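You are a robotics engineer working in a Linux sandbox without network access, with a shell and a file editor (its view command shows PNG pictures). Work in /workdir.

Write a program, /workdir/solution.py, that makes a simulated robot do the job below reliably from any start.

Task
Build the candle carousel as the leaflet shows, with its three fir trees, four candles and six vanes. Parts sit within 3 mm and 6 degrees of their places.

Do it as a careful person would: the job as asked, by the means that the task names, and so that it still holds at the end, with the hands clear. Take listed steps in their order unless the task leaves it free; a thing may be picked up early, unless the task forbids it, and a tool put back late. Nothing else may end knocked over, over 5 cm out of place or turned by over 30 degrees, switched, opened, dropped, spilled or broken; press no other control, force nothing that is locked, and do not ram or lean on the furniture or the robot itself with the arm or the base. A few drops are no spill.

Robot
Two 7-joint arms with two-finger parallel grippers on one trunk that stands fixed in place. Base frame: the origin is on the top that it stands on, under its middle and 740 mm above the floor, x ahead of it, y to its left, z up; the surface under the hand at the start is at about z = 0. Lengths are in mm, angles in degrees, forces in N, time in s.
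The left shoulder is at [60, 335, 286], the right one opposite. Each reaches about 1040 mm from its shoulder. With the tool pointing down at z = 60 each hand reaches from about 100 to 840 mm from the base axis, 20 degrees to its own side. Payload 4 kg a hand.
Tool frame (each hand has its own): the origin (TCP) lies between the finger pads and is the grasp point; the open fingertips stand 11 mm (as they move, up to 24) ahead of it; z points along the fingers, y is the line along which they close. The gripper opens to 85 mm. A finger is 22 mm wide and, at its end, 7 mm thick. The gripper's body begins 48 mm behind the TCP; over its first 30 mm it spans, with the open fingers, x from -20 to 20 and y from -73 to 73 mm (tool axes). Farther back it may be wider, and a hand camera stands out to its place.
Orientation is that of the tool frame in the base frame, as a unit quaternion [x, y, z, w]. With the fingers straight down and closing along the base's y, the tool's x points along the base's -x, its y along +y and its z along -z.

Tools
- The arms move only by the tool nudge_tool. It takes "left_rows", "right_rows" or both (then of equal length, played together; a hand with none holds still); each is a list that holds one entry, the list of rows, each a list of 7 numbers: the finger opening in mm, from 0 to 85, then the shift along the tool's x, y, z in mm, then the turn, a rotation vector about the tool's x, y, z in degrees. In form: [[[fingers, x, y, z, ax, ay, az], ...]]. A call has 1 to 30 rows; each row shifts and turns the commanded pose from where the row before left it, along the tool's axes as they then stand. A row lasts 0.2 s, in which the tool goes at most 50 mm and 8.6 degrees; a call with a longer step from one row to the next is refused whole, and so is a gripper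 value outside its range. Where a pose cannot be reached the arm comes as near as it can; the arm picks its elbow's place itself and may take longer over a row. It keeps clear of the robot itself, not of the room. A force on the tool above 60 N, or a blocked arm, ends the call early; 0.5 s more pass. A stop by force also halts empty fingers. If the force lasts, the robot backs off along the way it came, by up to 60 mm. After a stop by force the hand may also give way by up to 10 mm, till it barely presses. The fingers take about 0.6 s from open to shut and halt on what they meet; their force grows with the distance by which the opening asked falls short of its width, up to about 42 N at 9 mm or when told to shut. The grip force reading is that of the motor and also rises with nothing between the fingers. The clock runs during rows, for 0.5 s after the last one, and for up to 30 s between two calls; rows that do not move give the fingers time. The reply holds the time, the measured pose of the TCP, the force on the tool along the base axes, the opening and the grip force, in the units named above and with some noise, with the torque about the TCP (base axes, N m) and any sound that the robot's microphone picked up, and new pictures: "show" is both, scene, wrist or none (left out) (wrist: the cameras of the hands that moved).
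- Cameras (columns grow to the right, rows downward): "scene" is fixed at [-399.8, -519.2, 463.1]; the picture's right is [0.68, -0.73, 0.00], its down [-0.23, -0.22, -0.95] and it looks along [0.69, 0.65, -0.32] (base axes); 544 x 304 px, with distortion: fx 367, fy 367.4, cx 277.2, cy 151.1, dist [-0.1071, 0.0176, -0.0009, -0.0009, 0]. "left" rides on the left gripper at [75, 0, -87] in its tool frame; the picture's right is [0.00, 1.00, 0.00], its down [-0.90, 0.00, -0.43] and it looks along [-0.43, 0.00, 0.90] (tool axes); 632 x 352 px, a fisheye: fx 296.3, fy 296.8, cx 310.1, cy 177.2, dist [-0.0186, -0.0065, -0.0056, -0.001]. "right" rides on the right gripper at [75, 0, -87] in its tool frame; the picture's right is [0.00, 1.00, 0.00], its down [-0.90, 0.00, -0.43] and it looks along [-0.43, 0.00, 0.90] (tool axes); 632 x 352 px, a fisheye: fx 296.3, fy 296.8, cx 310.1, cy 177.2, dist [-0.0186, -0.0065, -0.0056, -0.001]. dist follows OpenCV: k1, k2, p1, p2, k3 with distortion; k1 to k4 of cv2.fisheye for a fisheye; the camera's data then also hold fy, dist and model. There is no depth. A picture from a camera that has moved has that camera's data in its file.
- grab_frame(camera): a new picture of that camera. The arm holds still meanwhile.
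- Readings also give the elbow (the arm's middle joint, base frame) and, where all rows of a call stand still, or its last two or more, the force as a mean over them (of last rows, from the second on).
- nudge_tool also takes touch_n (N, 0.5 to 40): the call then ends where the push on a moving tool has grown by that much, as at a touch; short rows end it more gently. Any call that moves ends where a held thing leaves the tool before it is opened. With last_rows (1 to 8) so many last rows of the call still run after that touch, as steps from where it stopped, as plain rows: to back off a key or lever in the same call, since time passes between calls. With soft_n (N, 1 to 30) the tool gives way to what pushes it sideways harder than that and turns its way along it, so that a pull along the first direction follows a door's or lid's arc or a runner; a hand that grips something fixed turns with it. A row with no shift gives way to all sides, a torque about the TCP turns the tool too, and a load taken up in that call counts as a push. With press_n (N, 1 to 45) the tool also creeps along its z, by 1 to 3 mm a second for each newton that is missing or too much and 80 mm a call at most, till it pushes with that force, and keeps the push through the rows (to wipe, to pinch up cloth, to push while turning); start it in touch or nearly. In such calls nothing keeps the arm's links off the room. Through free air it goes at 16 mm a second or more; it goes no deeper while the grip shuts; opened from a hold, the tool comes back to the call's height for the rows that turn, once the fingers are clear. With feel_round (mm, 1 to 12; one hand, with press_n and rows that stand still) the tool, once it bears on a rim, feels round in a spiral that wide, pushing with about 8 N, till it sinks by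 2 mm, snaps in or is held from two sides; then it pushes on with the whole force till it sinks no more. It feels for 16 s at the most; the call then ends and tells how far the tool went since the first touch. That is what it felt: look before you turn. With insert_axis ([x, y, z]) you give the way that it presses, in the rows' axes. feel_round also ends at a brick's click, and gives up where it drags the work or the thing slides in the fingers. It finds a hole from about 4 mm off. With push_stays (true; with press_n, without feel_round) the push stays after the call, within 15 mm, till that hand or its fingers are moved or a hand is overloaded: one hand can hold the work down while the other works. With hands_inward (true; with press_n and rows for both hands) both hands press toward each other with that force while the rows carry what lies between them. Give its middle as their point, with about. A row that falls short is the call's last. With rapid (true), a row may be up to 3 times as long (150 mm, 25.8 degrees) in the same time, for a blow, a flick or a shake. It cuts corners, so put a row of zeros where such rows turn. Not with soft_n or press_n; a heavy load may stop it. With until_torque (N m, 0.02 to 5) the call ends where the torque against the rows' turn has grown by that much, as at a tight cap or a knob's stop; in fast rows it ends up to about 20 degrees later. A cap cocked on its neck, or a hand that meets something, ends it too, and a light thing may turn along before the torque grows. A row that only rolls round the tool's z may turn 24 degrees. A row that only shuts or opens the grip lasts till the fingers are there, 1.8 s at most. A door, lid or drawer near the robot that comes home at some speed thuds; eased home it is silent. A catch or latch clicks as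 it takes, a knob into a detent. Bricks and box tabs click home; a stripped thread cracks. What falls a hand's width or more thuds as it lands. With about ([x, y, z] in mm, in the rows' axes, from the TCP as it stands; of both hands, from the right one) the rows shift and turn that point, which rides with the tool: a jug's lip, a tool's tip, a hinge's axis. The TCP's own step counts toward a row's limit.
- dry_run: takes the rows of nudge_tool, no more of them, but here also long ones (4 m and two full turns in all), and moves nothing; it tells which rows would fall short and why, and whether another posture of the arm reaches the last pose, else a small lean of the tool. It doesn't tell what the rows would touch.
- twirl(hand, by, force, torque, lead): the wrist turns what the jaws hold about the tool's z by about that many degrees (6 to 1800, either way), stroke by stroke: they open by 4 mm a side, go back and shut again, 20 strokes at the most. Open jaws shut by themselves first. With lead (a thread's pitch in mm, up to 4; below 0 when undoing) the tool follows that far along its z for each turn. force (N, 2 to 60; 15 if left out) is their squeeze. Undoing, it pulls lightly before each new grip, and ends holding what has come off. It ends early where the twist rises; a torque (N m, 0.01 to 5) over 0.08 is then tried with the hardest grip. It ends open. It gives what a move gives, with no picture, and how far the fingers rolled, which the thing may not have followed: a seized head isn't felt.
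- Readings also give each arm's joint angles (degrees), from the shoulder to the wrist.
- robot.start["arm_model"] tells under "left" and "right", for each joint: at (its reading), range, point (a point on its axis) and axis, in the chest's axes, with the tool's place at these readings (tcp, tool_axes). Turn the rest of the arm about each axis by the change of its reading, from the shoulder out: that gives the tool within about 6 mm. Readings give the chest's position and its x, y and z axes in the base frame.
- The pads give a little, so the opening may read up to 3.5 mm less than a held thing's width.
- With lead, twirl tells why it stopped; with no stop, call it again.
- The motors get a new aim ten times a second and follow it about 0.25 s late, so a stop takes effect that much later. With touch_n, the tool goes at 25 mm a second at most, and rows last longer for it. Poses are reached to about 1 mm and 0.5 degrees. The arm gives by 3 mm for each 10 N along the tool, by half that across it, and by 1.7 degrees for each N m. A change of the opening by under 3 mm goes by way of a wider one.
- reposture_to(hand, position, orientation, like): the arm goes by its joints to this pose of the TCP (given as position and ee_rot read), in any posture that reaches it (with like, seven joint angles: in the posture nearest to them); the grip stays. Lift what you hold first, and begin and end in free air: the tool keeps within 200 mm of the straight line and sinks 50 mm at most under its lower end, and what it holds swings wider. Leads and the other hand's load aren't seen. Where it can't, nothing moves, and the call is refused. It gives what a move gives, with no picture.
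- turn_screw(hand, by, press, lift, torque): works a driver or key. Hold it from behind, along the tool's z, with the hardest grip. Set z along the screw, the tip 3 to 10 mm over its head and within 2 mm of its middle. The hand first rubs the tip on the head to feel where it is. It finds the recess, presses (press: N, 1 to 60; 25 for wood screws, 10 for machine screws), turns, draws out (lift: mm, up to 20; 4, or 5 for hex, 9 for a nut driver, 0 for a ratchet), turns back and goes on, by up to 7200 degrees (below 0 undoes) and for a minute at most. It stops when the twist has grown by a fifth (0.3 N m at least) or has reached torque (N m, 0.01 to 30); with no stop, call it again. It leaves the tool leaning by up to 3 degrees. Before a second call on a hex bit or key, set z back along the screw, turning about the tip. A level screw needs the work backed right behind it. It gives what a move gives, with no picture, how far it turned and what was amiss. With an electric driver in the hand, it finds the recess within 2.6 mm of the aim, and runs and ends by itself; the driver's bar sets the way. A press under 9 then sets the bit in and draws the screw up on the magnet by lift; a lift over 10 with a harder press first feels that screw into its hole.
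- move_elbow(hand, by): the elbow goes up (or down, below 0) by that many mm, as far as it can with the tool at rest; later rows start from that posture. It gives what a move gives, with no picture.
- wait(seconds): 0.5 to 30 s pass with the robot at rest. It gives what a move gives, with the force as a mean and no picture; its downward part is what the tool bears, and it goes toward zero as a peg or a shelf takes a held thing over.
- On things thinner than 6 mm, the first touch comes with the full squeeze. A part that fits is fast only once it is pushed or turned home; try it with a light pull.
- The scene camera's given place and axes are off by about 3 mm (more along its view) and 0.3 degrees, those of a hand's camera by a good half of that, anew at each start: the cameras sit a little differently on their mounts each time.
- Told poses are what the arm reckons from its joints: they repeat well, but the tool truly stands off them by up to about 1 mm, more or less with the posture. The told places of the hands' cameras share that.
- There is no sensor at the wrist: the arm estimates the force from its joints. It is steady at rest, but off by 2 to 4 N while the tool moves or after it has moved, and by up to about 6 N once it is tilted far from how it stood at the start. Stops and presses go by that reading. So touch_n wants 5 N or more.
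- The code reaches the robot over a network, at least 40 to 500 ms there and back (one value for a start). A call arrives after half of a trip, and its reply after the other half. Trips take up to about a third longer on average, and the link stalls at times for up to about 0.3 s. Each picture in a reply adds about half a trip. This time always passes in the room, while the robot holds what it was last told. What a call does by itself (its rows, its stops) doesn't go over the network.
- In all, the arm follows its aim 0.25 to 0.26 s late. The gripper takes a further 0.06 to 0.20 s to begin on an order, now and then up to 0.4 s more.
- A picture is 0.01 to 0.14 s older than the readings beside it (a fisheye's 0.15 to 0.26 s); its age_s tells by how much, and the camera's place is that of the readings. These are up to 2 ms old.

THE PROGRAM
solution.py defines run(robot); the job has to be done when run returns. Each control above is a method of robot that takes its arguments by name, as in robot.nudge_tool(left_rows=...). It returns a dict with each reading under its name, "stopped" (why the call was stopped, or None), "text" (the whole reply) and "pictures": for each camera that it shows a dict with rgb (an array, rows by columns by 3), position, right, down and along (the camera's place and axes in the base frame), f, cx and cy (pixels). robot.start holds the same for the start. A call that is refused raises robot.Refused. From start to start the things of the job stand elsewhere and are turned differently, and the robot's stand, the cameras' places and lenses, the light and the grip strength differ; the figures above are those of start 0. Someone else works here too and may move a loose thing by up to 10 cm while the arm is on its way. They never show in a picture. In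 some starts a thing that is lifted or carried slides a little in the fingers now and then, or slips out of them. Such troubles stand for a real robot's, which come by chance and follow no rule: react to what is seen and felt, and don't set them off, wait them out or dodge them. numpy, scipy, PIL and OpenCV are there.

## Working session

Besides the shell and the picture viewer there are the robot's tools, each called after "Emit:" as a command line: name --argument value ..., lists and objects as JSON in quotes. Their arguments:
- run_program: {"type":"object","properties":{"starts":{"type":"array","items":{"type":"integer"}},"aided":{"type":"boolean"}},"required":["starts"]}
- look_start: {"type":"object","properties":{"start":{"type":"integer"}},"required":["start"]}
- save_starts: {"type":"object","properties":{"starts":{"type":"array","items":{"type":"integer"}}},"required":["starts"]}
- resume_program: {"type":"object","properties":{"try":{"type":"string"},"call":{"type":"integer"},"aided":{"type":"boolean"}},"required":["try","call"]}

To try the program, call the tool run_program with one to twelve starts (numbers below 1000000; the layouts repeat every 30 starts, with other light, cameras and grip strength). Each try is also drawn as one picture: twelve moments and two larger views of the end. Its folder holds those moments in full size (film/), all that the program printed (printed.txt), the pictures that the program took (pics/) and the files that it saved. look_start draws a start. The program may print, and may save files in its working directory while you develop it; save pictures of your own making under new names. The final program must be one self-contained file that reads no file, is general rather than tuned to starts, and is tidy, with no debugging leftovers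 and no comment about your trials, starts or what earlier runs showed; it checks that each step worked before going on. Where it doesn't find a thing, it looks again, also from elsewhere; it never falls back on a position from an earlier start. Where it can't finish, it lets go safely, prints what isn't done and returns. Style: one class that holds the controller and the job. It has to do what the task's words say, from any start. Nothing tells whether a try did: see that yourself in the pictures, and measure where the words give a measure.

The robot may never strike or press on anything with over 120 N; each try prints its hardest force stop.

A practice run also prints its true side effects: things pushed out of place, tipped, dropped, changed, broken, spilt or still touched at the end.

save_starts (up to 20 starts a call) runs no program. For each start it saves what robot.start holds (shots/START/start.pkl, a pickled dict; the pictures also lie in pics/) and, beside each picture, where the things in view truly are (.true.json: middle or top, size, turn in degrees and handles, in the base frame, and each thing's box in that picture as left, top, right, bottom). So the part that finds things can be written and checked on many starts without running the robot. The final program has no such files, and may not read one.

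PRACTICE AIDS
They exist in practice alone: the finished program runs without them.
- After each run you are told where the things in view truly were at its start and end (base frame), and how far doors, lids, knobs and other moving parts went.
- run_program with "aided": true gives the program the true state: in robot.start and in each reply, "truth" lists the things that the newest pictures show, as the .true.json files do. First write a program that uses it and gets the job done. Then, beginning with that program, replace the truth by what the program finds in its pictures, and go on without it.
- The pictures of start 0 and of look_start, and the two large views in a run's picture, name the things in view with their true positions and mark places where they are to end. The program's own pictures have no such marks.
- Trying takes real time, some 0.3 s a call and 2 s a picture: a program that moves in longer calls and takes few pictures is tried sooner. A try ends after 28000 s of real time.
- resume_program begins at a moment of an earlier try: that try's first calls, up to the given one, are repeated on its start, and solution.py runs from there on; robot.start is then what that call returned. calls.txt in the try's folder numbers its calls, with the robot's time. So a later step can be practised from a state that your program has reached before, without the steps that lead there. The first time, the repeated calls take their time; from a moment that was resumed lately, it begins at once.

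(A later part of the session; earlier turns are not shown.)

```bash
cd /workdir; ls; wc -l src/*; cat build.sh; grep -n noroute /tmp/mock21/log.txt | head -20; grep -n noroute /tmp/mock8/log.txt | head
```

```text
body.py
build.sh
cam.py
ed.py
kin0.py
lg.sh
lib0.py
meas.py
mock.py
mockall.sh
mont.py
pics
runs
shim.py
shots
solution.py
src
st.py
start0
t1.py
t10.py
t11.py
t12.py
t13.py
t14.py
t15.py
t16.py
t17.py
t18.py
t19.py
t2.py
t20.py
t21.py
t22.py
t3.py
t4.py
t5.py
t6.py
t7.py
t8.py
t9.py
v
vw.py
  200 src/a_geom.py
   61 src/b_parts.py
  132 src/c_vision.py
   98 src/d_view.py
  171 src/e_find.py
   54 src/f_room.py
   80 src/g_arm.py
   81 src/h_steps.py
  679 src/i_job.py
 1556 total
#!/bin/sh
cd /workdir; cat src/[a-z]_*.py > solution.py
[ "$1" = final ] || cat shim.py >> solution.py
[ "$1" = drops ] && echo "DROPS.update(turntable=.15, tree=.12, socket=.1, candle=.1, column=.3, hub=.3, vane=.04)" >> solution.py
true
69: noroute right [ 25.2  32.3 -32.4 122.1  45.9  14.7 155.2] [28.9 34.9  0.  94.1 25.4 53.4 75.4] [(12, 9), (14, 19), (17, 18), (26, -9)] arm 251 goal 275
70: noroute right [ 25.2  32.3 -32.4 122.1  45.9  14.7 155.2] [28.9 34.9  0.  94.1 25.4 53.4 75.4] [(12, 9), (14, 19), (17, 18), (26, -9)] arm 251 goal 275
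71: noroute right [ 25.2  32.3 -32.4 122.1  45.9  14.7 155.2] [  0 -15   0  70   0  62   0] [(14, 19), (26, -9)] arm 242 goal 408
74: noroute right [ 25.2  32.3 -32.4 122.1  45.9  14.7 155.2] [ 14.6  30.7   0.  102.2  16.2  62.4  35.8] [(14, 19), (17, 17), (26, -8)] arm 263 goal 355
75: noroute right [ 25.2  32.3 -32.4 122.1  45.9  14.7 155.2] [ 14.6  30.7   0.  102.2  16.2  62.4  35.8] [(14, 19), (17, 17), (26, -8)] arm 263 goal 355
76: noroute right [ 25.2  32.3 -32.4 122.1  45.9  14.7 155.2] [  0 -15   0  70   0  62   0] [(14, 19), (26, -9)] arm 242 goal 408
79: noroute right [ 25.2  32.3 -32.4 122.1  45.9  14.7 155.2] [  4.4  40.6   0.   82.4 -19.4  67.  -55.2] [(12, -3), (14, 19), (17, 17), (26, -8)] arm 261 goal 384
80: noroute right [ 25.2  32.3 -32.4 122.1  45.9  14.7 155.2] [  4.4  40.6   0.   82.4 -19.4  67.  -55.2] [(12, -3), (14, 19), (17, 17), (26, -8)] arm 261 goal 384
81: noroute right [ 25.2  32.3 -32.4 122.1  45.9  14.7 155.2] [  0 -15   0  70   0  62   0] [(14, 19), (26, -9)] arm 242 goal 408
84: noroute right [ 25.2  32.3 -32.4 122.1  45.9  14.7 155.2] [ 19.4  20.1   0.  121.8  32.8  39.   74.7] [(14, 19), (17, 20), (26, -8)] arm 263 goal 362
85: noroute right [ 25.2  32.3 -32.4 122.1  45.9  14.7 155.2] [ 19.4  20.1   0.  121.8  32.8  39.   74.7] [(14, 19), (17, 20), (26, -8)] arm 263 goal 362
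86: noroute right [ 25.2  32.3 -32.4 122.1  45.9  14.7 155.2] [  0 -15   0  70   0  62   0] [(14, 19), (26, -9)] arm 242 goal 408
89: noroute right [ 25.2  32.3 -32.4 122.1  45.9  14.7 155.2] [   5.6   28.8    0.   105.8  -27.5   36.6 -104.5] [(14, 19), (17, 18), (26, -9)] arm 263 goal 389
90: noroute right [ 25.2  32.3 -32.4 122.1  45.9  14.7 155.2] [   5.6   28.8    0.   105.8  -27.5   36.6 -104.5] [(14, 19), (17, 18), (26, -9)] arm 263 goal 389
91: noroute right [ 25.2  32.3 -32.4 122.1  45.9  14.7 155.2] [  0 -15   0  70   0  62   0] [(14, 19), (26, -9)] arm 242 goal 408
94: noroute right [ 25.2  32.3 -32.4 122.1  45.9  14.7 155.2] [ 1.9 35.   0.  93.7 -0.5 71.2 -1.7] [(14, 19), (17, 17), (26, -9)] arm 263 goal 396
95: noroute right [ 25.2  32.3 -32.4 122.1  45.9  14.7 155.2] [ 1.9 35.   0.  93.7 -0.5 71.2 -1.7] [(14, 19), (17, 17), (26, -9)] arm 263 goal 396
96: noroute right [ 25.2  32.3 -32.4 122.1  45.9  14.7 155.2] [  0 -15   0  70   0  62   0] [(14, 19), (26, -9)] arm 242 goal 408
99: noroute right [ 25.2  32.3 -32.4 122.1  45.9  14.7 155.2] [ -1.2  28.2 -30.  112.   44.7  31.7 120.2] [(14, 19), (17, 19), (26, -11)] arm 263 goal 359
100: noroute right [ 25.2  32.3 -32.4 122.1  45.9  14.7 155.2] [ -1.2  28.2 -30.  112.   44.7  31.7 120.2] [(14, 19), (17, 19), (26, -11)] arm 263 goal 359
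9: noroute right [  26.2   28.3   68.2   67.9  -26.5   99.5 -145.3] [ 31.4   6.7   0.   84.  -21.8  76.7  61.3] [] arm 6 goal 6
10: noroute right [  26.2   28.3   68.2   67.9  -26.5   99.5 -145.3] [ 31.4   6.7   0.   84.  -21.8  76.7  61.3] [] arm 6 goal 6
11: noroute right [  26.2   28.3   68.2   67.9  -26.5   99.5 -145.3] [ 31.4   6.7   0.   84.  -21.8  76.7  61.3] [] arm 6 goal 6
18: noroute right [  26.2   28.3   68.2   67.9  -26.5   99.5 -145.3] [ 31.4   6.7   0.   84.  -21.8  76.7  61.3] [] arm 6 goal 6
19: noroute right [  26.2   28.3   68.2   67.9  -26.5   99.5 -145.3] [ 31.4   6.7   0.   84.  -21.8  76.7  61.3] [] arm 6 goal 6
20: noroute right [  26.2   28.3   68.2   67.9  -26.5   99.5 -145.3] [ 31.4   6.7   0.   84.  -21.8  76.7  61.3] [] arm 6 goal 6
27: noroute right [  26.2   28.3   68.2   67.9  -26.5   99.5 -145.3] [ 31.4   6.7   0.   84.  -21.8  76.7  61.3] [] arm 6 goal 6
28: noroute right [  26.2   28.3   68.2   67.9  -26.5   99.5 -145.3] [ 31.4   6.7   0.   84.  -21.8  76.7  61.3] [] arm 6 goal 6
29: noroute right [  26.2   28.3   68.2   67.9  -26.5   99.5 -145.3] [ 31.4   6.7   0.   84.  -21.8  76.7  61.3] [] arm 6 goal 6
36: noroute right [  26.2   28.3   68.2   67.9  -26.5   99.5 -145.3] [ 31.4   6.7   0.   84.  -21.8  76.7  61.3] [] arm 6 goal 6
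```

```bash
cd /workdir; sed -n 1,420p src/i_job.py
```

```text
# ---------------------------------------------------------------- the job

MOST_ACTIONS, MOST_SETBACKS_IN_A_ROW = 220, 14


class Setback(Exception):
    """Something did not go as planned."""


class Carousel:
    """Controls the robot, keeps track of the things on the table and builds the carousel."""

    def __init__(self, robot):
        self.robot = robot
        self.reading = robot.start
        self.aim = {hand: self.tool(hand) for hand in SIDES}
        self.opening = dict.fromkeys(SIDES, 85)
        self.held = dict.fromkeys(SIDES)
        self.way_out = dict.fromkeys(SIDES)
        self.offsets = {hand: mount_offset(robot.start["pictures"][hand]) for hand in SIDES}
        self.things, self.lost = [], []
        self.attempt = None
        self.moves_with_part = self.setbacks = 0
        self.inspected = False
        self.set_walls(690, max(self.aim["left"][1, 3], shoulder("left")[1]) + 200)

    # ------------------------------------------------------------ readings and plain moves

    def tool(self, hand):
        return frame(Rotation.from_quat(self.reading[f"{hand}_ee_rot"]).as_matrix(), self.reading[f"{hand}_position"])

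    def joints(self, hand):
        return np.array(self.reading[f"{hand}_joint angles"], float)

    def gap(self, hand):
        return self.reading[f"{hand}_finger_gap"]

    def command(self, hand, goal, control, **arguments):
        """Calls one of the robot's controls and checks what came of it. Tells whether it ended at a touch."""
        self.reading = control(**arguments)
        stopped, tool = self.reading["stopped"] or "", self.tool(hand)
        touched = "as much as was asked" in stopped
        fell_short = not touched and (stopped or apart(tool, goal) > 8)
        if touched:
            way = unit(goal[:3, 3] - self.aim[hand][:3, 3])
            goal = shift(*way * (way @ (tool - goal)[:3, 3])) @ goal
        if apart(tool, goal) > 1.6:
            goal = frame(goal[:3, :3], tool[:3, 3])
        self.aim[hand] = tool if fell_short else goal
        for holder, held in self.held.items():
            if held:
                held.thing.pose = self.tool(holder) @ inverse(held.pose)
            if held and (self.gap(holder) < 0.4 * held.width or holder == hand and "left the tool" in stopped):
                self.held[holder] = None
                self.lose(held.thing)
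                raise Setback(f"the {held.thing.kind.name} left the {holder} hand")
        if fell_short:
            raise Setback(f"the {hand} hand did not get to its goal: {stopped}")
        return touched

    def follow(self, hand, poses, **options):
        """Takes the tool through the poses, one a row. Tells whether that ended at a touch."""
        for first in range(0, len(poses), 30):
            part = [self.aim[hand], *poses[first:first + 30]]
            rows = [[self.opening[hand], *carry(inverse(a), b[:3, 3]), *twist(a, b)] for a, b in zip(part, part[1:])]
            options[f"{hand}_rows"] = [np.array(rows, float).tolist()]
            if self.command(hand, part[-1], self.robot.nudge_tool, **options):
                return True
        return False

    def glide(self, hand, goal, stride=30, **options):
        """Moves the tool in a straight line, so many mm a row."""
        start = self.aim[hand]
        way, rotation = goal[:3, 3] - start[:3, 3], twist(start, goal)
        shares = np.linspace(0, 1, int(max(length(way) / stride, length(rotation) / 5)) + 2)[1:]
        return self.follow(hand, [frame(start[:3, :3] @ Rotation.from_rotvec(share * rotation, degrees=True).as_matrix(),
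                                        start[:3, 3] + share * way) for share in shares], **options)

    def fingers(self, hand, opening):
        if opening != self.opening[hand]:
            self.opening[hand] = opening
            self.follow(hand, [self.aim[hand]] * 2)

    def narrow(self, hand, opening):
        self.fingers(hand, min(self.opening[hand], opening))

    def look(self, hand):
        self.follow(hand, [self.aim[hand]], show="wrist")
        other = OTHER_HAND[hand]
        balls = np.vstack([arm_balls(hand, self.joints(hand)), arm_balls(other, self.joints(other)),
                           carry_balls(self.tool(other), hand_balls(round(self.gap(other))))])
        return make_view(self.reading["pictures"][hand], self.tool(hand)[:3, 3], self.gap(hand), self.offsets[hand], balls)

    # ------------------------------------------------------------ keeping clear

    def set_walls(self, back, side):
        self.back, self.side = back, side
        self.fixtures = surroundings(back, side) + ROBOT_FEET

    def others(self, *things):
        return [thing for thing in self.things if all(thing is not other for other in things)]

    def clearances(self, balls, skip=None):
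        """How far the balls are from each fixture and from each thing that is not in a hand."""
        gaps = [clearance(balls, solid) for solid in self.fixtures]
        for thing in self.others(skip, *(held.thing for held in self.held.values() if held)):
            model = thing.kind.model
            near = balls[length(balls[:, :3] - carry(thing.pose, model.middle)) < model.radius + balls[:, 3] + 60]
            near = carry_balls(inverse(thing.pose), near)
            gaps.append(min(clearance(near, solid) for solid in model.solids) if len(near) else 60)
        return np.array(gaps)

    def body(self, hand, joints):
        """Balls that cover the arm, the hand and its load at these joint angles."""
        tool, held = links(hand, joints)[1], self.held[hand]
        load = [carry_balls(tool @ inverse(held.pose), held.thing.kind.model.balls)] if held else []
        return np.vstack([arm_balls(hand, joints), carry_balls(tool, hand_balls(round(self.gap(hand)))), *load])

    def stance(self, hand, tool, gaps, way=np.zeros(3), rise=0, skip=None, margin=1.5):
        """How the arm can be at this pose with these finger gaps, and go out along the way with the last; or None."""
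        outside = shift(*way) @ tool
        for swing in (0, 30, -30):
            inner = posture(hand, tool, swing)
            outer = None if inner is None else posture(hand, outside, swing)
            if outer is None or np.abs(outer - inner).max() > 60:
                continue
            fingers = [carry_balls(tool, hand_balls(round(gap))) for gap in gaps]
            balls = np.vstack([*fingers[:-1], swept(fingers[-1], UP * rise), swept(fingers[-1] + (0, 0, rise, 0), way - UP * rise),
                               arm_balls(hand, inner), arm_balls(hand, outer)])
            room = np.append(self.clearances(balls, skip), gap_between(balls, arm_balls(OTHER_HAND[hand], PARKED)) - 15)
            if room.min() > margin:
                strain = np.exp(-min(joint_room(inner), joint_room(outer)) / 10) + abs(swing) / 30
                strain += max(-SIDES[hand] * tool[1, 3], 0) / 150
                return Record(hand=hand, tool=tool, joints=inner, way=way, balls=balls,
                              outside=Record(tool=outside, joints=outer), cost=strain + 3 * np.exp(-room / 6).sum())
        return None

    def effort(self, stance, thing=None):
        """The stance's cost, with that of getting there and of having failed on the thing in the like of it."""
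        failed = [other for other in (thing.failures if thing else []) if length(twist(other.tool, stance.tool)) < 40]
        return stance.cost + np.abs(stance.outside.joints - self.joints(stance.hand)).max() / 200 + 2 * len(failed)

    @staticmethod
    def exits(hand, stop):
        """The stop itself, and stops above it, behind it and nearer to the shoulder."""
        inward = unit((shoulder(hand) - stop.tool[:3, 3]) * (1, 1, 0))
        swing = np.clip(stop.joints[2], -30, 30)
        tools = [shift(*UP * rise + aside) @ stop.tool for rise in (0, 50, 110, 190, 290)
                 for aside in (np.zeros(3), -70 * stop.tool[:3, 2], 100 * inward, 220 * inward)][1:]
        stops = [Record(tool=tool, joints=posture(hand, tool, swing)) for tool in tools]
        return [stop] + [stop for stop in stops if stop.joints is not None]

    def route(self, hand, goal):
        """The legs of the shortest way by the joints that keeps clear of everything; or None."""
        other = self.body(OTHER_HAND[hand], self.joints(OTHER_HAND[hand]))

        @lru_cache(None)
        def room(first, second):
            count = int(np.abs(np.subtract(second, first) * JOINT_LEVERS).max() / 12) + 2
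            balls = np.vstack([self.body(hand, joints) for joints in np.linspace(first, second, count)])
            return np.append(self.clearances(balls), gap_between(balls, other) / 2)

        start = Record(tool=self.aim[hand], joints=self.joints(hand))
        at_start, at_goal = (room(tuple(stop.joints), tuple(stop.joints)) for stop in (start, goal))
        if at_goal[-1] < 3 or at_goal.min() < -1:
            return None
        at_ends = np.minimum(np.minimum(at_start, at_goal), 35)
        needed = np.minimum(at_ends - 2, 0.6 * at_ends)
        routes = [[start, up, down, goal] for up, down in product(self.exits(hand, start), self.exits(hand, goal))]
        routes.sort(key=lambda stops: sum(apart(a.tool, b.tool) + 60 * (a is not b) for a, b in zip(stops, stops[1:])))
        for stops in routes:
            legs = [(a, b) for a, b in zip(stops, stops[1:]) if a is not b]
            if all((room(tuple(a.joints), tuple(b.joints)) > needed).all()
                   for a, b in sorted(legs, key=lambda leg: apart(leg[0].tool, leg[1].tool))):
                return legs
        return None

    def swing(self, hand, start, stop):
        """Takes the tool along the path on which all joints turn evenly from one stop to the next."""
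        path = [links(hand, joints)[1] for joints in np.linspace(start.joints, stop.joints, 300)] + [stop.tool]
        poses = [self.aim[hand]]
        for pose, ahead in zip(path, path[1:]):
            if apart(poses[-1], ahead) > 32 or length(twist(poses[-1], ahead)) > 7:
                poses.append(pose)
        self.follow(hand, poses[1:] + [stop.tool])

    def travel(self, hand, goal, detours=True):
        legs = self.route(hand, goal)
        for parked in (OTHER_HAND[hand], hand):
            if legs is None and detours:
                self.park(parked)
                legs = self.route(hand, goal)
        if legs is None:
            raise Setback(f"there is no free way for the {hand} hand")
        for leg in legs:
            self.swing(hand, *leg)

    def park(self, hand):
        tool = links(hand, PARKED)[1]
        if apart(self.aim[hand], tool) > 5:
            self.travel(hand, Record(tool=tool, joints=PARKED), detours=False)

    def approach(self, stance):
        """Goes to the outer end of the stance's way, with the other arm well out of it."""
        other = OTHER_HAND[stance.hand]
        if gap_between(stance.balls, self.body(other, self.joints(other))) < 60:
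            self.park(other)
        self.travel(stance.hand, stance.outside)

    def withdraw(self, hand):
        way, self.way_out[hand] = self.way_out[hand], None
        if way is not None:
            self.glide(hand, shift(*way) @ self.aim[hand], 20)

    # ------------------------------------------------------------ finding things

    def overlook(self, x, y, height=420):
        """A list with one view straight down from about this place; empty if no hand can get there."""
        place = shift(np.clip(x, 180, self.back - 230), min(y, self.side - 190), height)
        for hand, facing in product(sorted(SIDES, key=lambda hand: -y * SIDES[hand]), (90, 0, -90, 180)):
            stance = self.stance(hand, place @ turn("z", facing) @ DOWNWARD @ turn("y", 25), [85], margin=25)
            if stance and not self.held[hand]:
                self.park(OTHER_HAND[hand])
                self.travel(hand, stance)
                self.fingers(hand, 85)
                return [self.look(hand)]
        return []

    def look_around(self, pose):
        """Views of a place from four sides."""
        views = [view for x, y, _ in pose[:3, 3] + 110 * spokes(4) for view in
                 self.overlook(x, y - 40, height=310) or self.overlook(x, y - 40)]
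        return views or self.look_along()

    def look_along(self):
        """Views of the whole table, from other places than those of the survey."""
        rows = np.arange(self.side - WORKPLACE, self.side - 60, 130)
        return [view for x, y in zip(cycle((270, 450)), rows) for view in self.overlook(x, y, height=380)]

    def survey(self):
        """Lifts the hands, goes along the table to find the walls, and then finds the things."""
        for hand in SIDES:
            self.glide(hand, shift(z=max(400 - self.aim[hand][2, 3], 0)) @ self.aim[hand])
        views, side, first = [], None, shoulder("left")[1]
        for y in np.arange(first, first + 800, 170):
            self.set_walls(self.back, max(self.side, y + 200))
            views += self.overlook(370, y)
            side = find_wall(views, 1, (first + 100, y + 420), (100, 690))
            if side:
                break
        self.set_walls(self.back, side or self.side)
        if self.side - y > 280:
            views += self.overlook(370, self.side)
        for y in np.arange(first - 170, self.side - WORKPLACE - 90, -170):
            views += self.overlook(370, y)
        self.set_walls(find_wall(views, 0, (600, 900), (self.side - WORKPLACE, self.side)) or self.back, self.side)
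        self.things = find_leaflets(views, self.back, self.side)
        for kind in KINDS:
            self.things += search(views, kind, kind.usual, self.table_places(), self.things, kind.count)
            for _ in range(kind.count - len(self.all_of(kind))):
                self.miss(kind)

    def table_places(self):
        return grid((-40, self.back - 12), (self.side - WORKPLACE, self.side - 12), (0, 0), 3)

    def all_of(self, kind):
        return [thing for thing in self.things if thing.kind is kind]

    def carried_by(self, thing):
        return [other for other in self.things if other.seat and other.seat.parent is thing]

    def move(self, thing, pose):
        """Notes a thing's new pose; what sits on it goes along."""
        for other in self.carried_by(thing):
            self.move(other, pose @ inverse(thing.pose) @ other.pose)
        thing.pose = pose

    def lose(self, thing):
        """Notes that a thing has to be looked for, and so has what sat on it."""
        self.things = self.others(thing)
        self.lost.append(thing)
        for other in self.carried_by(thing):
            self.lose(other)

    def miss(self, kind):
        self.lose(new_thing(kind, shift(*self.table_places().mean(0)), 0))

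    def locate(self, thing, views, turns=True):
        """Finds a thing again, at or near its noted place. Tells whether it has all but kept that place."""
        kind, others, noted = thing.kind, self.others(thing), thing.pose
        if thing.seat or self.carried_by(thing):
            pose, thing.merit = settle_seated(views, kind, noted, solids_of(others), turns)
        else:
            pose, support = settle(views, kind, noted, solids_of(others), LEVEL, 12)
            thing.merit = support * likeness(views, [unexplained(view, others) for view in views], kind, pose)
            if thing.merit < FAIR_MERIT:
                places = self.table_places()
                places = places[length((places - carry(noted, kind.model.middle))[:, :2]) < 140]
                for found in search(views, kind, [noted], places, others, 1):
                    if found.merit > thing.merit + 0.05:
                        pose, thing.merit = found.pose, found.merit
        if thing.merit < LEAST_MERIT:
            self.lose(thing)
            raise Setback(f"the {kind.name} is not where it should be")
        self.move(thing, pose)
        return apart(pose, noted) < 10 and length(twist(pose, noted)) < 8

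    def check(self, thing, views):
        """Makes sure that a part sits all the way down in its seat."""
        self.locate(thing, views)
        if thing.pose[2, 3] > (thing.seat.parent.pose @ thing.seat.pose)[2, 3] + 3:
            thing.seat = None
            raise Setback(f"the {thing.kind.name} is not all the way down")

    def in_a_seat(self, kind, views):
        """The parts of this kind that the views show in seats that were taken to be free."""
        found = []
        for seat in [seat for step in STEPS if step.kind is kind for seat in self.free_seats(step)]:
            pose, merit = settle_seated(views, kind, seat.parent.pose @ seat.pose, solids_of(self.things))
            if merit > 1.4 * LEAST_MERIT and apart(pose, seat.parent.pose @ seat.pose) < 4:
                found.append(new_thing(kind, pose, merit, seat))
        return found

    def seek(self):
        """Looks for a lost thing around the place where it was last, and then all over the table."""
        lost = self.lost[0]
        views = self.look_around(lost.pose)
        for thing in self.things:
            if thing.kind is not LEAFLET and not thing.seat and length((thing.pose - lost.pose)[:2, 3]) < 150:
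                with suppress(Setback):
                    self.locate(thing, views, turns=False)
        found = self.in_a_seat(lost.kind, views) or search_fallen(views, lost.kind, self.table_places(), self.things)
        if not any(thing.seat or thing.merit > FAIR_MERIT for thing in found):
            found += search_fallen(self.look_along(), lost.kind, self.table_places(), self.things)
        del self.lost[0]
        if not found:
            raise Setback(f"the {lost.kind.name} is not to be seen")
        self.things.append(max(found, key=lambda thing: thing.merit))
        self.things[-1].failures = lost.failures

    def inspect(self):
        """Checks each part of the finished carousel that is in sight."""
        views = self.look_around(self.all_of(BASE)[0].pose)
        for step in STEPS:
            for thing in self.all_of(step.kind):
                if len(colours_shown(views, step.kind, thing.pose, solids_of(self.others(thing)))) > 20:
                    self.locate(thing, views, turns=False)
        self.inspected = True

    def measure_grip(self, hand, view):
        """Finds out how the held part sits in the fingers. That it has slid is believed only on good evidence."""
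        held = self.held[hand]

        def refit(slide, slack=(3, 0.7, 3, 1, 5, 1), reaches=(14, 10, 6, 4, 2, 2)):
            start = view.tool @ shift(z=15) @ slide @ shift(z=-15) @ inverse(held.pose)
            return fit([view], held.thing.kind.model, start, slack, axes=view.tool[:3, :3], reaches=reaches)

        pose, support = refit(np.eye(4), (0.7, 0.5, 0.7, 0.5, 1, 1), (3, 2, 2))
        slides = product((0, 7), range(-36, 37, 12)) if support < 0.55 else [(0, 0)]
        slid = best_fit(refit(shift(z=out) @ turn("y", angle)) for out, angle in slides)
        if slid[1] > support + 0.1:
            pose, support = slid
        held.thing.pose, held.thing.merit, held.pose = pose, support, inverse(pose) @ view.tool

    # ------------------------------------------------------------ choosing grips

    def free_seats(self, step):
        taken = [thing.seat for thing in self.all_of(step.kind) if thing.seat]
        return [Record(parent=parent, pose=pose) for parent in self.all_of(step.parent) for pose in step.seats
                if not any(seat.parent is parent and seat.pose is pose for seat in taken)]

    def placings(self, step, hand, grip):
        """The stances in which the hand can put the part into a free seat with this grip."""
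        if not grip.places:
            return []
        stances, way = [], aiming_way(step, grip)
        for seat, angle in product(self.free_seats(step), step.spins):
            pose = spin(seat.parent.pose @ seat.pose, angle)
            stance = self.stance(hand, shift(z=1.5) @ pose @ grip.pose, (grip.width, grip.width + 10),
                                 pose[:3, :3] @ way, step.depth, margin=0.5)
            if stance:
                stances.append(Record(seat=seat, angle=angle, **vars(stance)))
        return stances

    def outlook(self, step, hand, grip):
        """A cost for what remains to be done once the hand has the part in this grip."""
        return min([stance.cost for stance in self.placings(step, hand, grip)], default=12 if grip.places else 18)

    def pickings(self, step, thing, hand, grip):
        """The stances in which the hand can take the resting part with this grip, a little higher where need be."""
        stances = []
        for angle in step.spins:
            tool = spin(thing.pose, angle) @ grip.skew @ grip.pose
            if tool[2, 2] > -0.35:
                continue
            tips = np.vstack([carry_balls(tool, hand_balls(gap)) for gap in (grip.width, grip.opening)])
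            rise = max(carry(thing.pose, thing.kind.model.cloud)[:, 2].min(), 0) + 2 - (tips[:, 2] - tips[:, 3]).min()
            if rise < 6:
                tries = (self.stance(hand, shift(z=max(rise, 0) + more) @ tool, (grip.width, grip.opening),
                                     UP * step.lift, skip=thing) for more in (0, 2))
                stances += islice(filter(None, tries), 1)
        return stances

    def choose_pick(self, step, thing):
        best, least = None, np.inf
        for grip, hand in product(sorted(step.grips, key=lambda grip: grip.cost), SIDES):
            stances = self.pickings(step, thing, hand, grip) if grip.cost < least else []
            to_come = self.outlook(step, hand, grip) if stances else np.inf
            for stance in stances:
                lean = between(stance.tool[:3, 2], -UP) / 40
                cost = grip.cost + lean + self.effort(stance, thing) + to_come
                if cost < least:
                    best, least = (grip, stance), cost
        return best

    # ------------------------------------------------------------ handling parts

    def take(self, hand, thing, grip, tool, way):
        """Comes in against the way, shuts the fingers and checks that they have the part."""
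        self.glide(hand, shift(*way) @ tool)
```

```bash
cd /workdir; sed -n 420,700p src/i_job.py
```

```text
        self.glide(hand, shift(*way) @ tool)
        self.way_out[hand] = way
        if not self.glide(hand, tool, 5, touch_n=9) or apart(self.tool(hand), tool) < 3:
            self.fingers(hand, 0)
            if 0.5 * grip.width < self.gap(hand) < grip.opening - 4:
                self.held[hand] = Record(thing=thing, pose=inverse(thing.pose @ grip.skew) @ tool,
                                         width=self.gap(hand), places=grip.places)
                return
            self.fingers(hand, grip.opening)
        if not self.held[OTHER_HAND[hand]]:
            self.lose(thing)
        raise Setback(f"the {hand} hand did not get hold of the {thing.kind.name}")

    def let_go(self, hand, play=10):
        held, self.held[hand] = self.held[hand], None
        self.fingers(hand, min(held.width + play, 85))

    def pick(self, step):
        """Goes to one of the step's loose parts, and picks it up if it still lies as noted."""
        loose = [thing for thing in self.all_of(step.kind) if not thing.seat]
        if not (loose and self.all_of(step.parent)):
            self.miss(step.parent if loose else step.kind)
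            return
        parent = self.all_of(step.parent)[0]
        for thing in sorted(loose, key=lambda thing: (len(thing.failures), apart(thing.pose, parent.pose))):
            choice = self.choose_pick(step, thing)
            if choice:
                break
        else:
            self.lose(thing)
            raise Setback(f"no hand can get at the {step.kind.name}")
        grip, stance = choice
        hand = stance.hand
        self.attempt, self.moves_with_part = (thing, stance), 0
        self.narrow(hand, grip.opening)
        self.approach(stance)
        self.fingers(hand, grip.opening)
        if self.locate(thing, [self.look(hand)]):
            for exact in self.pickings(step, thing, hand, grip):
                if length(twist(exact.tool, stance.tool)) < 12:
                    self.take(hand, thing, grip, exact.tool, exact.way)
                    self.withdraw(hand)
                    return

    def meeting(self, giver, grip, pose):
        """Stances for both hands, leaning apart and low over free table, in which the taker gets this grip."""
        held, taker = self.held[giver], OTHER_HAND[giver]
        poses = {giver: held.pose, taker: pose}
        left, right = poses["left"], poses["right"]
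        sideways = unit(right[:3, 2] - left[:3, 2])
        ahead = unit(np.cross(left[:3, 2] + right[:3, 2] - 0.1 * left[:3, 0] * (left[:3, 2] @ right[:3, 2] < -0.99), sideways))
        level = inverse(frame(np.array([ahead, sideways, np.cross(ahead, sideways)]).T, held.thing.kind.model.middle))
        places = []
        for spot in grid((200, 480), (-300, 420), (0, 0), 70):
            crowding = np.exp(-np.maximum(self.clearances(as_balls([spot], 60))[1:], -20) / 25).sum()
            places += [(crowding + height / 80, shift(*spot + UP * height)) for height in (90, 150, 230, 340)]
        turns = [((abs(yaw) + 2 * abs(lean) + min(2 * abs(roll), 120)) / 90, turn("z", yaw) @ turn("x", lean) @ turn("y", roll))
                 for yaw, lean, roll in product((0, 35, -35), (0, 30, -30), (0, 40, -40, 90, -90, 180))]
        best, least = None, np.inf
        for (first, place), (second, rotation) in sorted(product(places, turns), key=lambda pair: pair[0][0] + pair[1][0]):
            if first + second + 0.3 > least:
                break
            part = place @ rotation @ level
            if any(posture(hand, part @ poses[hand], 0) is None for hand in SIDES):
                continue
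            giving = self.stance(giver, part @ held.pose, [held.width + 16], -60 * (part @ held.pose)[:3, 2], margin=15)
            taking = giving and self.stance(taker, part @ pose, [grip.opening], -60 * (part @ pose)[:3, 2], margin=15)
            if not taking:
                continue
            cost = first + second + self.effort(giving, held.thing) + self.effort(taking)
            if (cost < least and gap_between(giving.balls, taking.balls) > 1
                    and gap_between(arm_balls(giver, giving.joints), arm_balls(taker, taking.joints)) > 30
                    and self.clearances(carry_balls(part, held.thing.kind.model.balls)).min() > 20):
                best, least = (giving, taking), cost
        return best

    def hand_over(self, step, giver):
        """Passes the part to the other hand, in the grip that brings it nearest to its seat."""
        held, taker = self.held[giver], OTHER_HAND[giver]
        in_the_way = np.vstack([carry_balls(held.pose, hand_balls(round(held.width + play))) for play in (0, 16)])
        options = []
        for grip in step.grips:
            if not np.allclose(grip.skew, np.eye(4)):
                continue
            fingers = np.vstack([hand_balls(grip.width), swept(hand_balls(grip.opening), -60 * UP)])
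            poses = [turn("z", angle) @ grip.pose for angle in step.spins]
            gaps = [gap_between(in_the_way, carry_balls(pose, fingers)) for pose in poses]
            to_come = self.outlook(step, taker, grip) if max(gaps) > 3 else np.inf
            options += [(to_come + grip.cost + 20 / gap, grip, pose) for gap, pose in zip(gaps, poses) if gap > 3]
        for _, grip, pose in sorted(options, key=lambda option: option[0])[:8]:
            stances = self.meeting(giver, grip, pose)
            if stances:
                break
        else:
            raise Setback(f"the {held.thing.kind.name} cannot be passed to the {taker} hand")
        giving, taking = stances
        self.attempt = held.thing, giving
        self.travel(giver, giving)
        self.narrow(taker, grip.opening)
        self.travel(taker, taking.outside, detours=False)
        self.fingers(taker, grip.opening)
        self.measure_grip(giver, self.look(giver))
        seen, _ = fit([self.look(taker)], held.thing.kind.model, held.thing.pose, (2, 2, 2, 1, 1, 1), reaches=(10, 6, 4, 2))
        self.take(taker, held.thing, grip, seen @ pose, taking.way)
        self.held[taker].pose, self.way_out[taker], self.way_out[giver] = pose, None, giving.way
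        self.let_go(giver, 16)
        self.withdraw(giver)

    def free_spots(self, radius, near):
        spots = [spot for spot in grid((150, 510), (-330, 510), (0, 0), 30)
                 if self.clearances(as_balls([spot], radius))[1:].min() > 25]
        return sorted(spots, key=lambda spot: length(spot - near))

    def put_on_table(self, stance):
        hand, held = stance.hand, self.held[stance.hand]
        pose = stance.tool @ inverse(held.pose)
        self.approach(stance)
        self.way_out[hand] = stance.way
        self.glide(hand, shift(z=15) @ stance.tool)
        self.glide(hand, shift(z=-6) @ stance.tool, 2, touch_n=6)
        self.let_go(hand, 16)
        held.thing.pose = pose
        self.withdraw(hand)

    def set_down(self, step, hand):
        """Stands the held part on a free spot from which a hand can put it in; tells whether there is one."""
        held = self.held[hand]
        takers = [(other, grip) for grip in step.grips[:3] for other in SIDES if self.placings(step, other, grip)]
        for spot in self.free_spots(step.kind.model.radius, self.all_of(BASE)[0].pose[:3, 3] * (1, 0.5, 0)):
            standing = new_thing(step.kind, shift(*spot), 1)
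            stances = [self.stance(hand, spin(standing.pose, angle) @ held.pose, (held.width, held.width + 16),
                                   UP * step.lift) for angle in step.spins]
            if any(stances) and any(self.pickings(step, standing, other, grip) for other, grip in takers):
                self.put_on_table(min(filter(None, stances), key=self.effort))
                return True
        return False

    def lay_down(self, hand):
        """Lowers the held part onto a free spot as it hangs in the fingers, and lets go of it."""
        held = self.held[hand]
        model = held.thing.kind.model
        height = max(carry(inverse(held.pose), model.cloud)[:, 2].max(), 28)
        spots = [spot for more in (50, 0) for spot in self.free_spots(model.radius + more, self.aim[hand][:3, 3])]
        for spot in spots:
            stances = [self.stance(hand, shift(*spot + UP * height) @ turn("z", angle) @ DOWNWARD,
                                   (held.width, held.width + 16), UP * 60) for angle in range(0, 360, 45)]
            if any(stances):
                self.put_on_table(min(filter(None, stances), key=self.effort))
                self.lose(held.thing)
                return
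        raise Setback(f"there is no free spot for the {held.thing.kind.name}")

    def lower_into(self, hand, goal, depth):
        """Lowers the held part by touch, trying around the aim while it lands on the rim."""
        def height():
            return self.tool(hand)[2, 3] - goal[2, 3]

        along, aside = np.cross(goal[:3, 1], UP), goal[:3, 1]
        offsets = sorted(product(np.arange(-3, 4) * 0.95, repeat=2), key=lambda pair: np.hypot(pair[0], 1.3 * pair[1]))
        above = depth + 9
        for x, y in offsets[:25]:
            aim = shift(*x * along + y * aside) @ goal
            self.glide(hand, shift(z=above) @ aim, 15)
            touched = self.glide(hand, shift(z=depth - 7) @ aim, 1.5, touch_n=7)
            if height() < depth - 4:
                break
            above = height() + 4
            self.glide(hand, shift(z=4) @ self.aim[hand])
        else:
            raise Setback(f"the {self.held[hand].thing.kind.name} does not go in")
        for force in (9, 12, 16):
            if not touched or height() > 2.5:
                self.glide(hand, shift(z=-5 - height()) @ self.aim[hand], 5 if depth > 30 else 2.5, touch_n=force)
                touched = True

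    def put_in(self, step, stance):
        hand, seat = stance.hand, stance.seat
        held, planned, parent = self.held[hand], self.held[hand].pose, seat.parent
        self.attempt = held.thing, stance
        self.approach(stance)
        view = self.look(hand)
        self.measure_grip(hand, view)
        slid = between(held.pose[2, :3], planned[2, :3]) > 8
        if not self.locate(parent, [view], turns=len(step.seats) > 1) or slid:
            return
        mouth = piece(parent.kind.model, carry(seat.pose, UP * step.depth), np.clip(step.depth, 16, 60))
        seen, _ = fit([view], mouth, parent.pose, (1, 1, 0.2, 0, 0, 0), solids_of(self.others(parent)), reaches=(3, 2, 2))
        pose = spin(seen @ seat.pose, stance.angle)
        self.way_out[hand] = UP * (step.depth + 30)
        self.lower_into(hand, pose @ held.pose, step.depth)
        self.let_go(hand)
        held.thing.pose, held.thing.seat = pose, seat
        self.glide(hand, shift(z=30) @ self.aim[hand], 15)
        self.check(held.thing, [self.look(hand)])
        self.withdraw(hand)
        self.setbacks = 0

    def bring(self, hand):
        """Takes the part in this hand one move nearer to its seat, or lays it down to begin anew."""
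        held = self.held[hand]
        step = next(step for step in STEPS if step.kind is held.thing.kind)
        self.moves_with_part += 1
        self.measure_grip(hand, self.look(hand))
        stances = self.placings(step, hand, held)
        if self.moves_with_part > 7 or held.thing.merit < 0.3 or not self.free_seats(step):
            self.lay_down(hand)
        elif stances:
            self.put_in(step, min(stances, key=lambda stance: self.effort(stance, held.thing)))
        elif not (held.places and step.kind is not VANE and self.set_down(step, hand)):
            self.hand_over(step, hand)

    def still_out(self, step):
        return step.kind.count - sum(bool(thing.seat) for thing in self.all_of(step.kind))

    def advance(self):
        """Does whatever comes next."""
        for hand in SIDES:
            self.withdraw(hand)
        holders = [hand for hand in SIDES if self.held[hand]]
        steps = [step for step in STEPS if self.still_out(step)]
        if not self.things:
            self.survey()
        elif self.lost:
            self.seek()
        elif holders:
            self.bring(holders[0])
        elif steps:
            self.pick(steps[0])
        else:
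            self.inspect()

    def try_to(self, action, *arguments):
        self.attempt = None
        try:
            action(*arguments)
        except (Setback, self.robot.Refused) as setback:
            print(f"Setback: {setback}")
            self.setbacks += 1
            if self.attempt:
                thing, stance = self.attempt
                thing.failures.append(stance)

    def build(self):
        for _ in range(MOST_ACTIONS):
            if self.inspected or self.setbacks > MOST_SETBACKS_IN_A_ROW:
                break
            self.try_to(self.advance)
        for hand in SIDES:
            self.try_to(self.withdraw, hand)
        for hand in SIDES:
            if self.held[hand]:
                self.try_to(self.lay_down, hand)
        for hand in (*SIDES, *SIDES):
            self.try_to(self.park, hand)
        left_out = [f"{self.still_out(step)} x {step.kind.name}" for step in STEPS if self.still_out(step)]
        print("Not done: " + ", ".join(left_out) + " not in place." if left_out else "The carousel is built.")


def run(robot):
    Carousel(robot).build()
```

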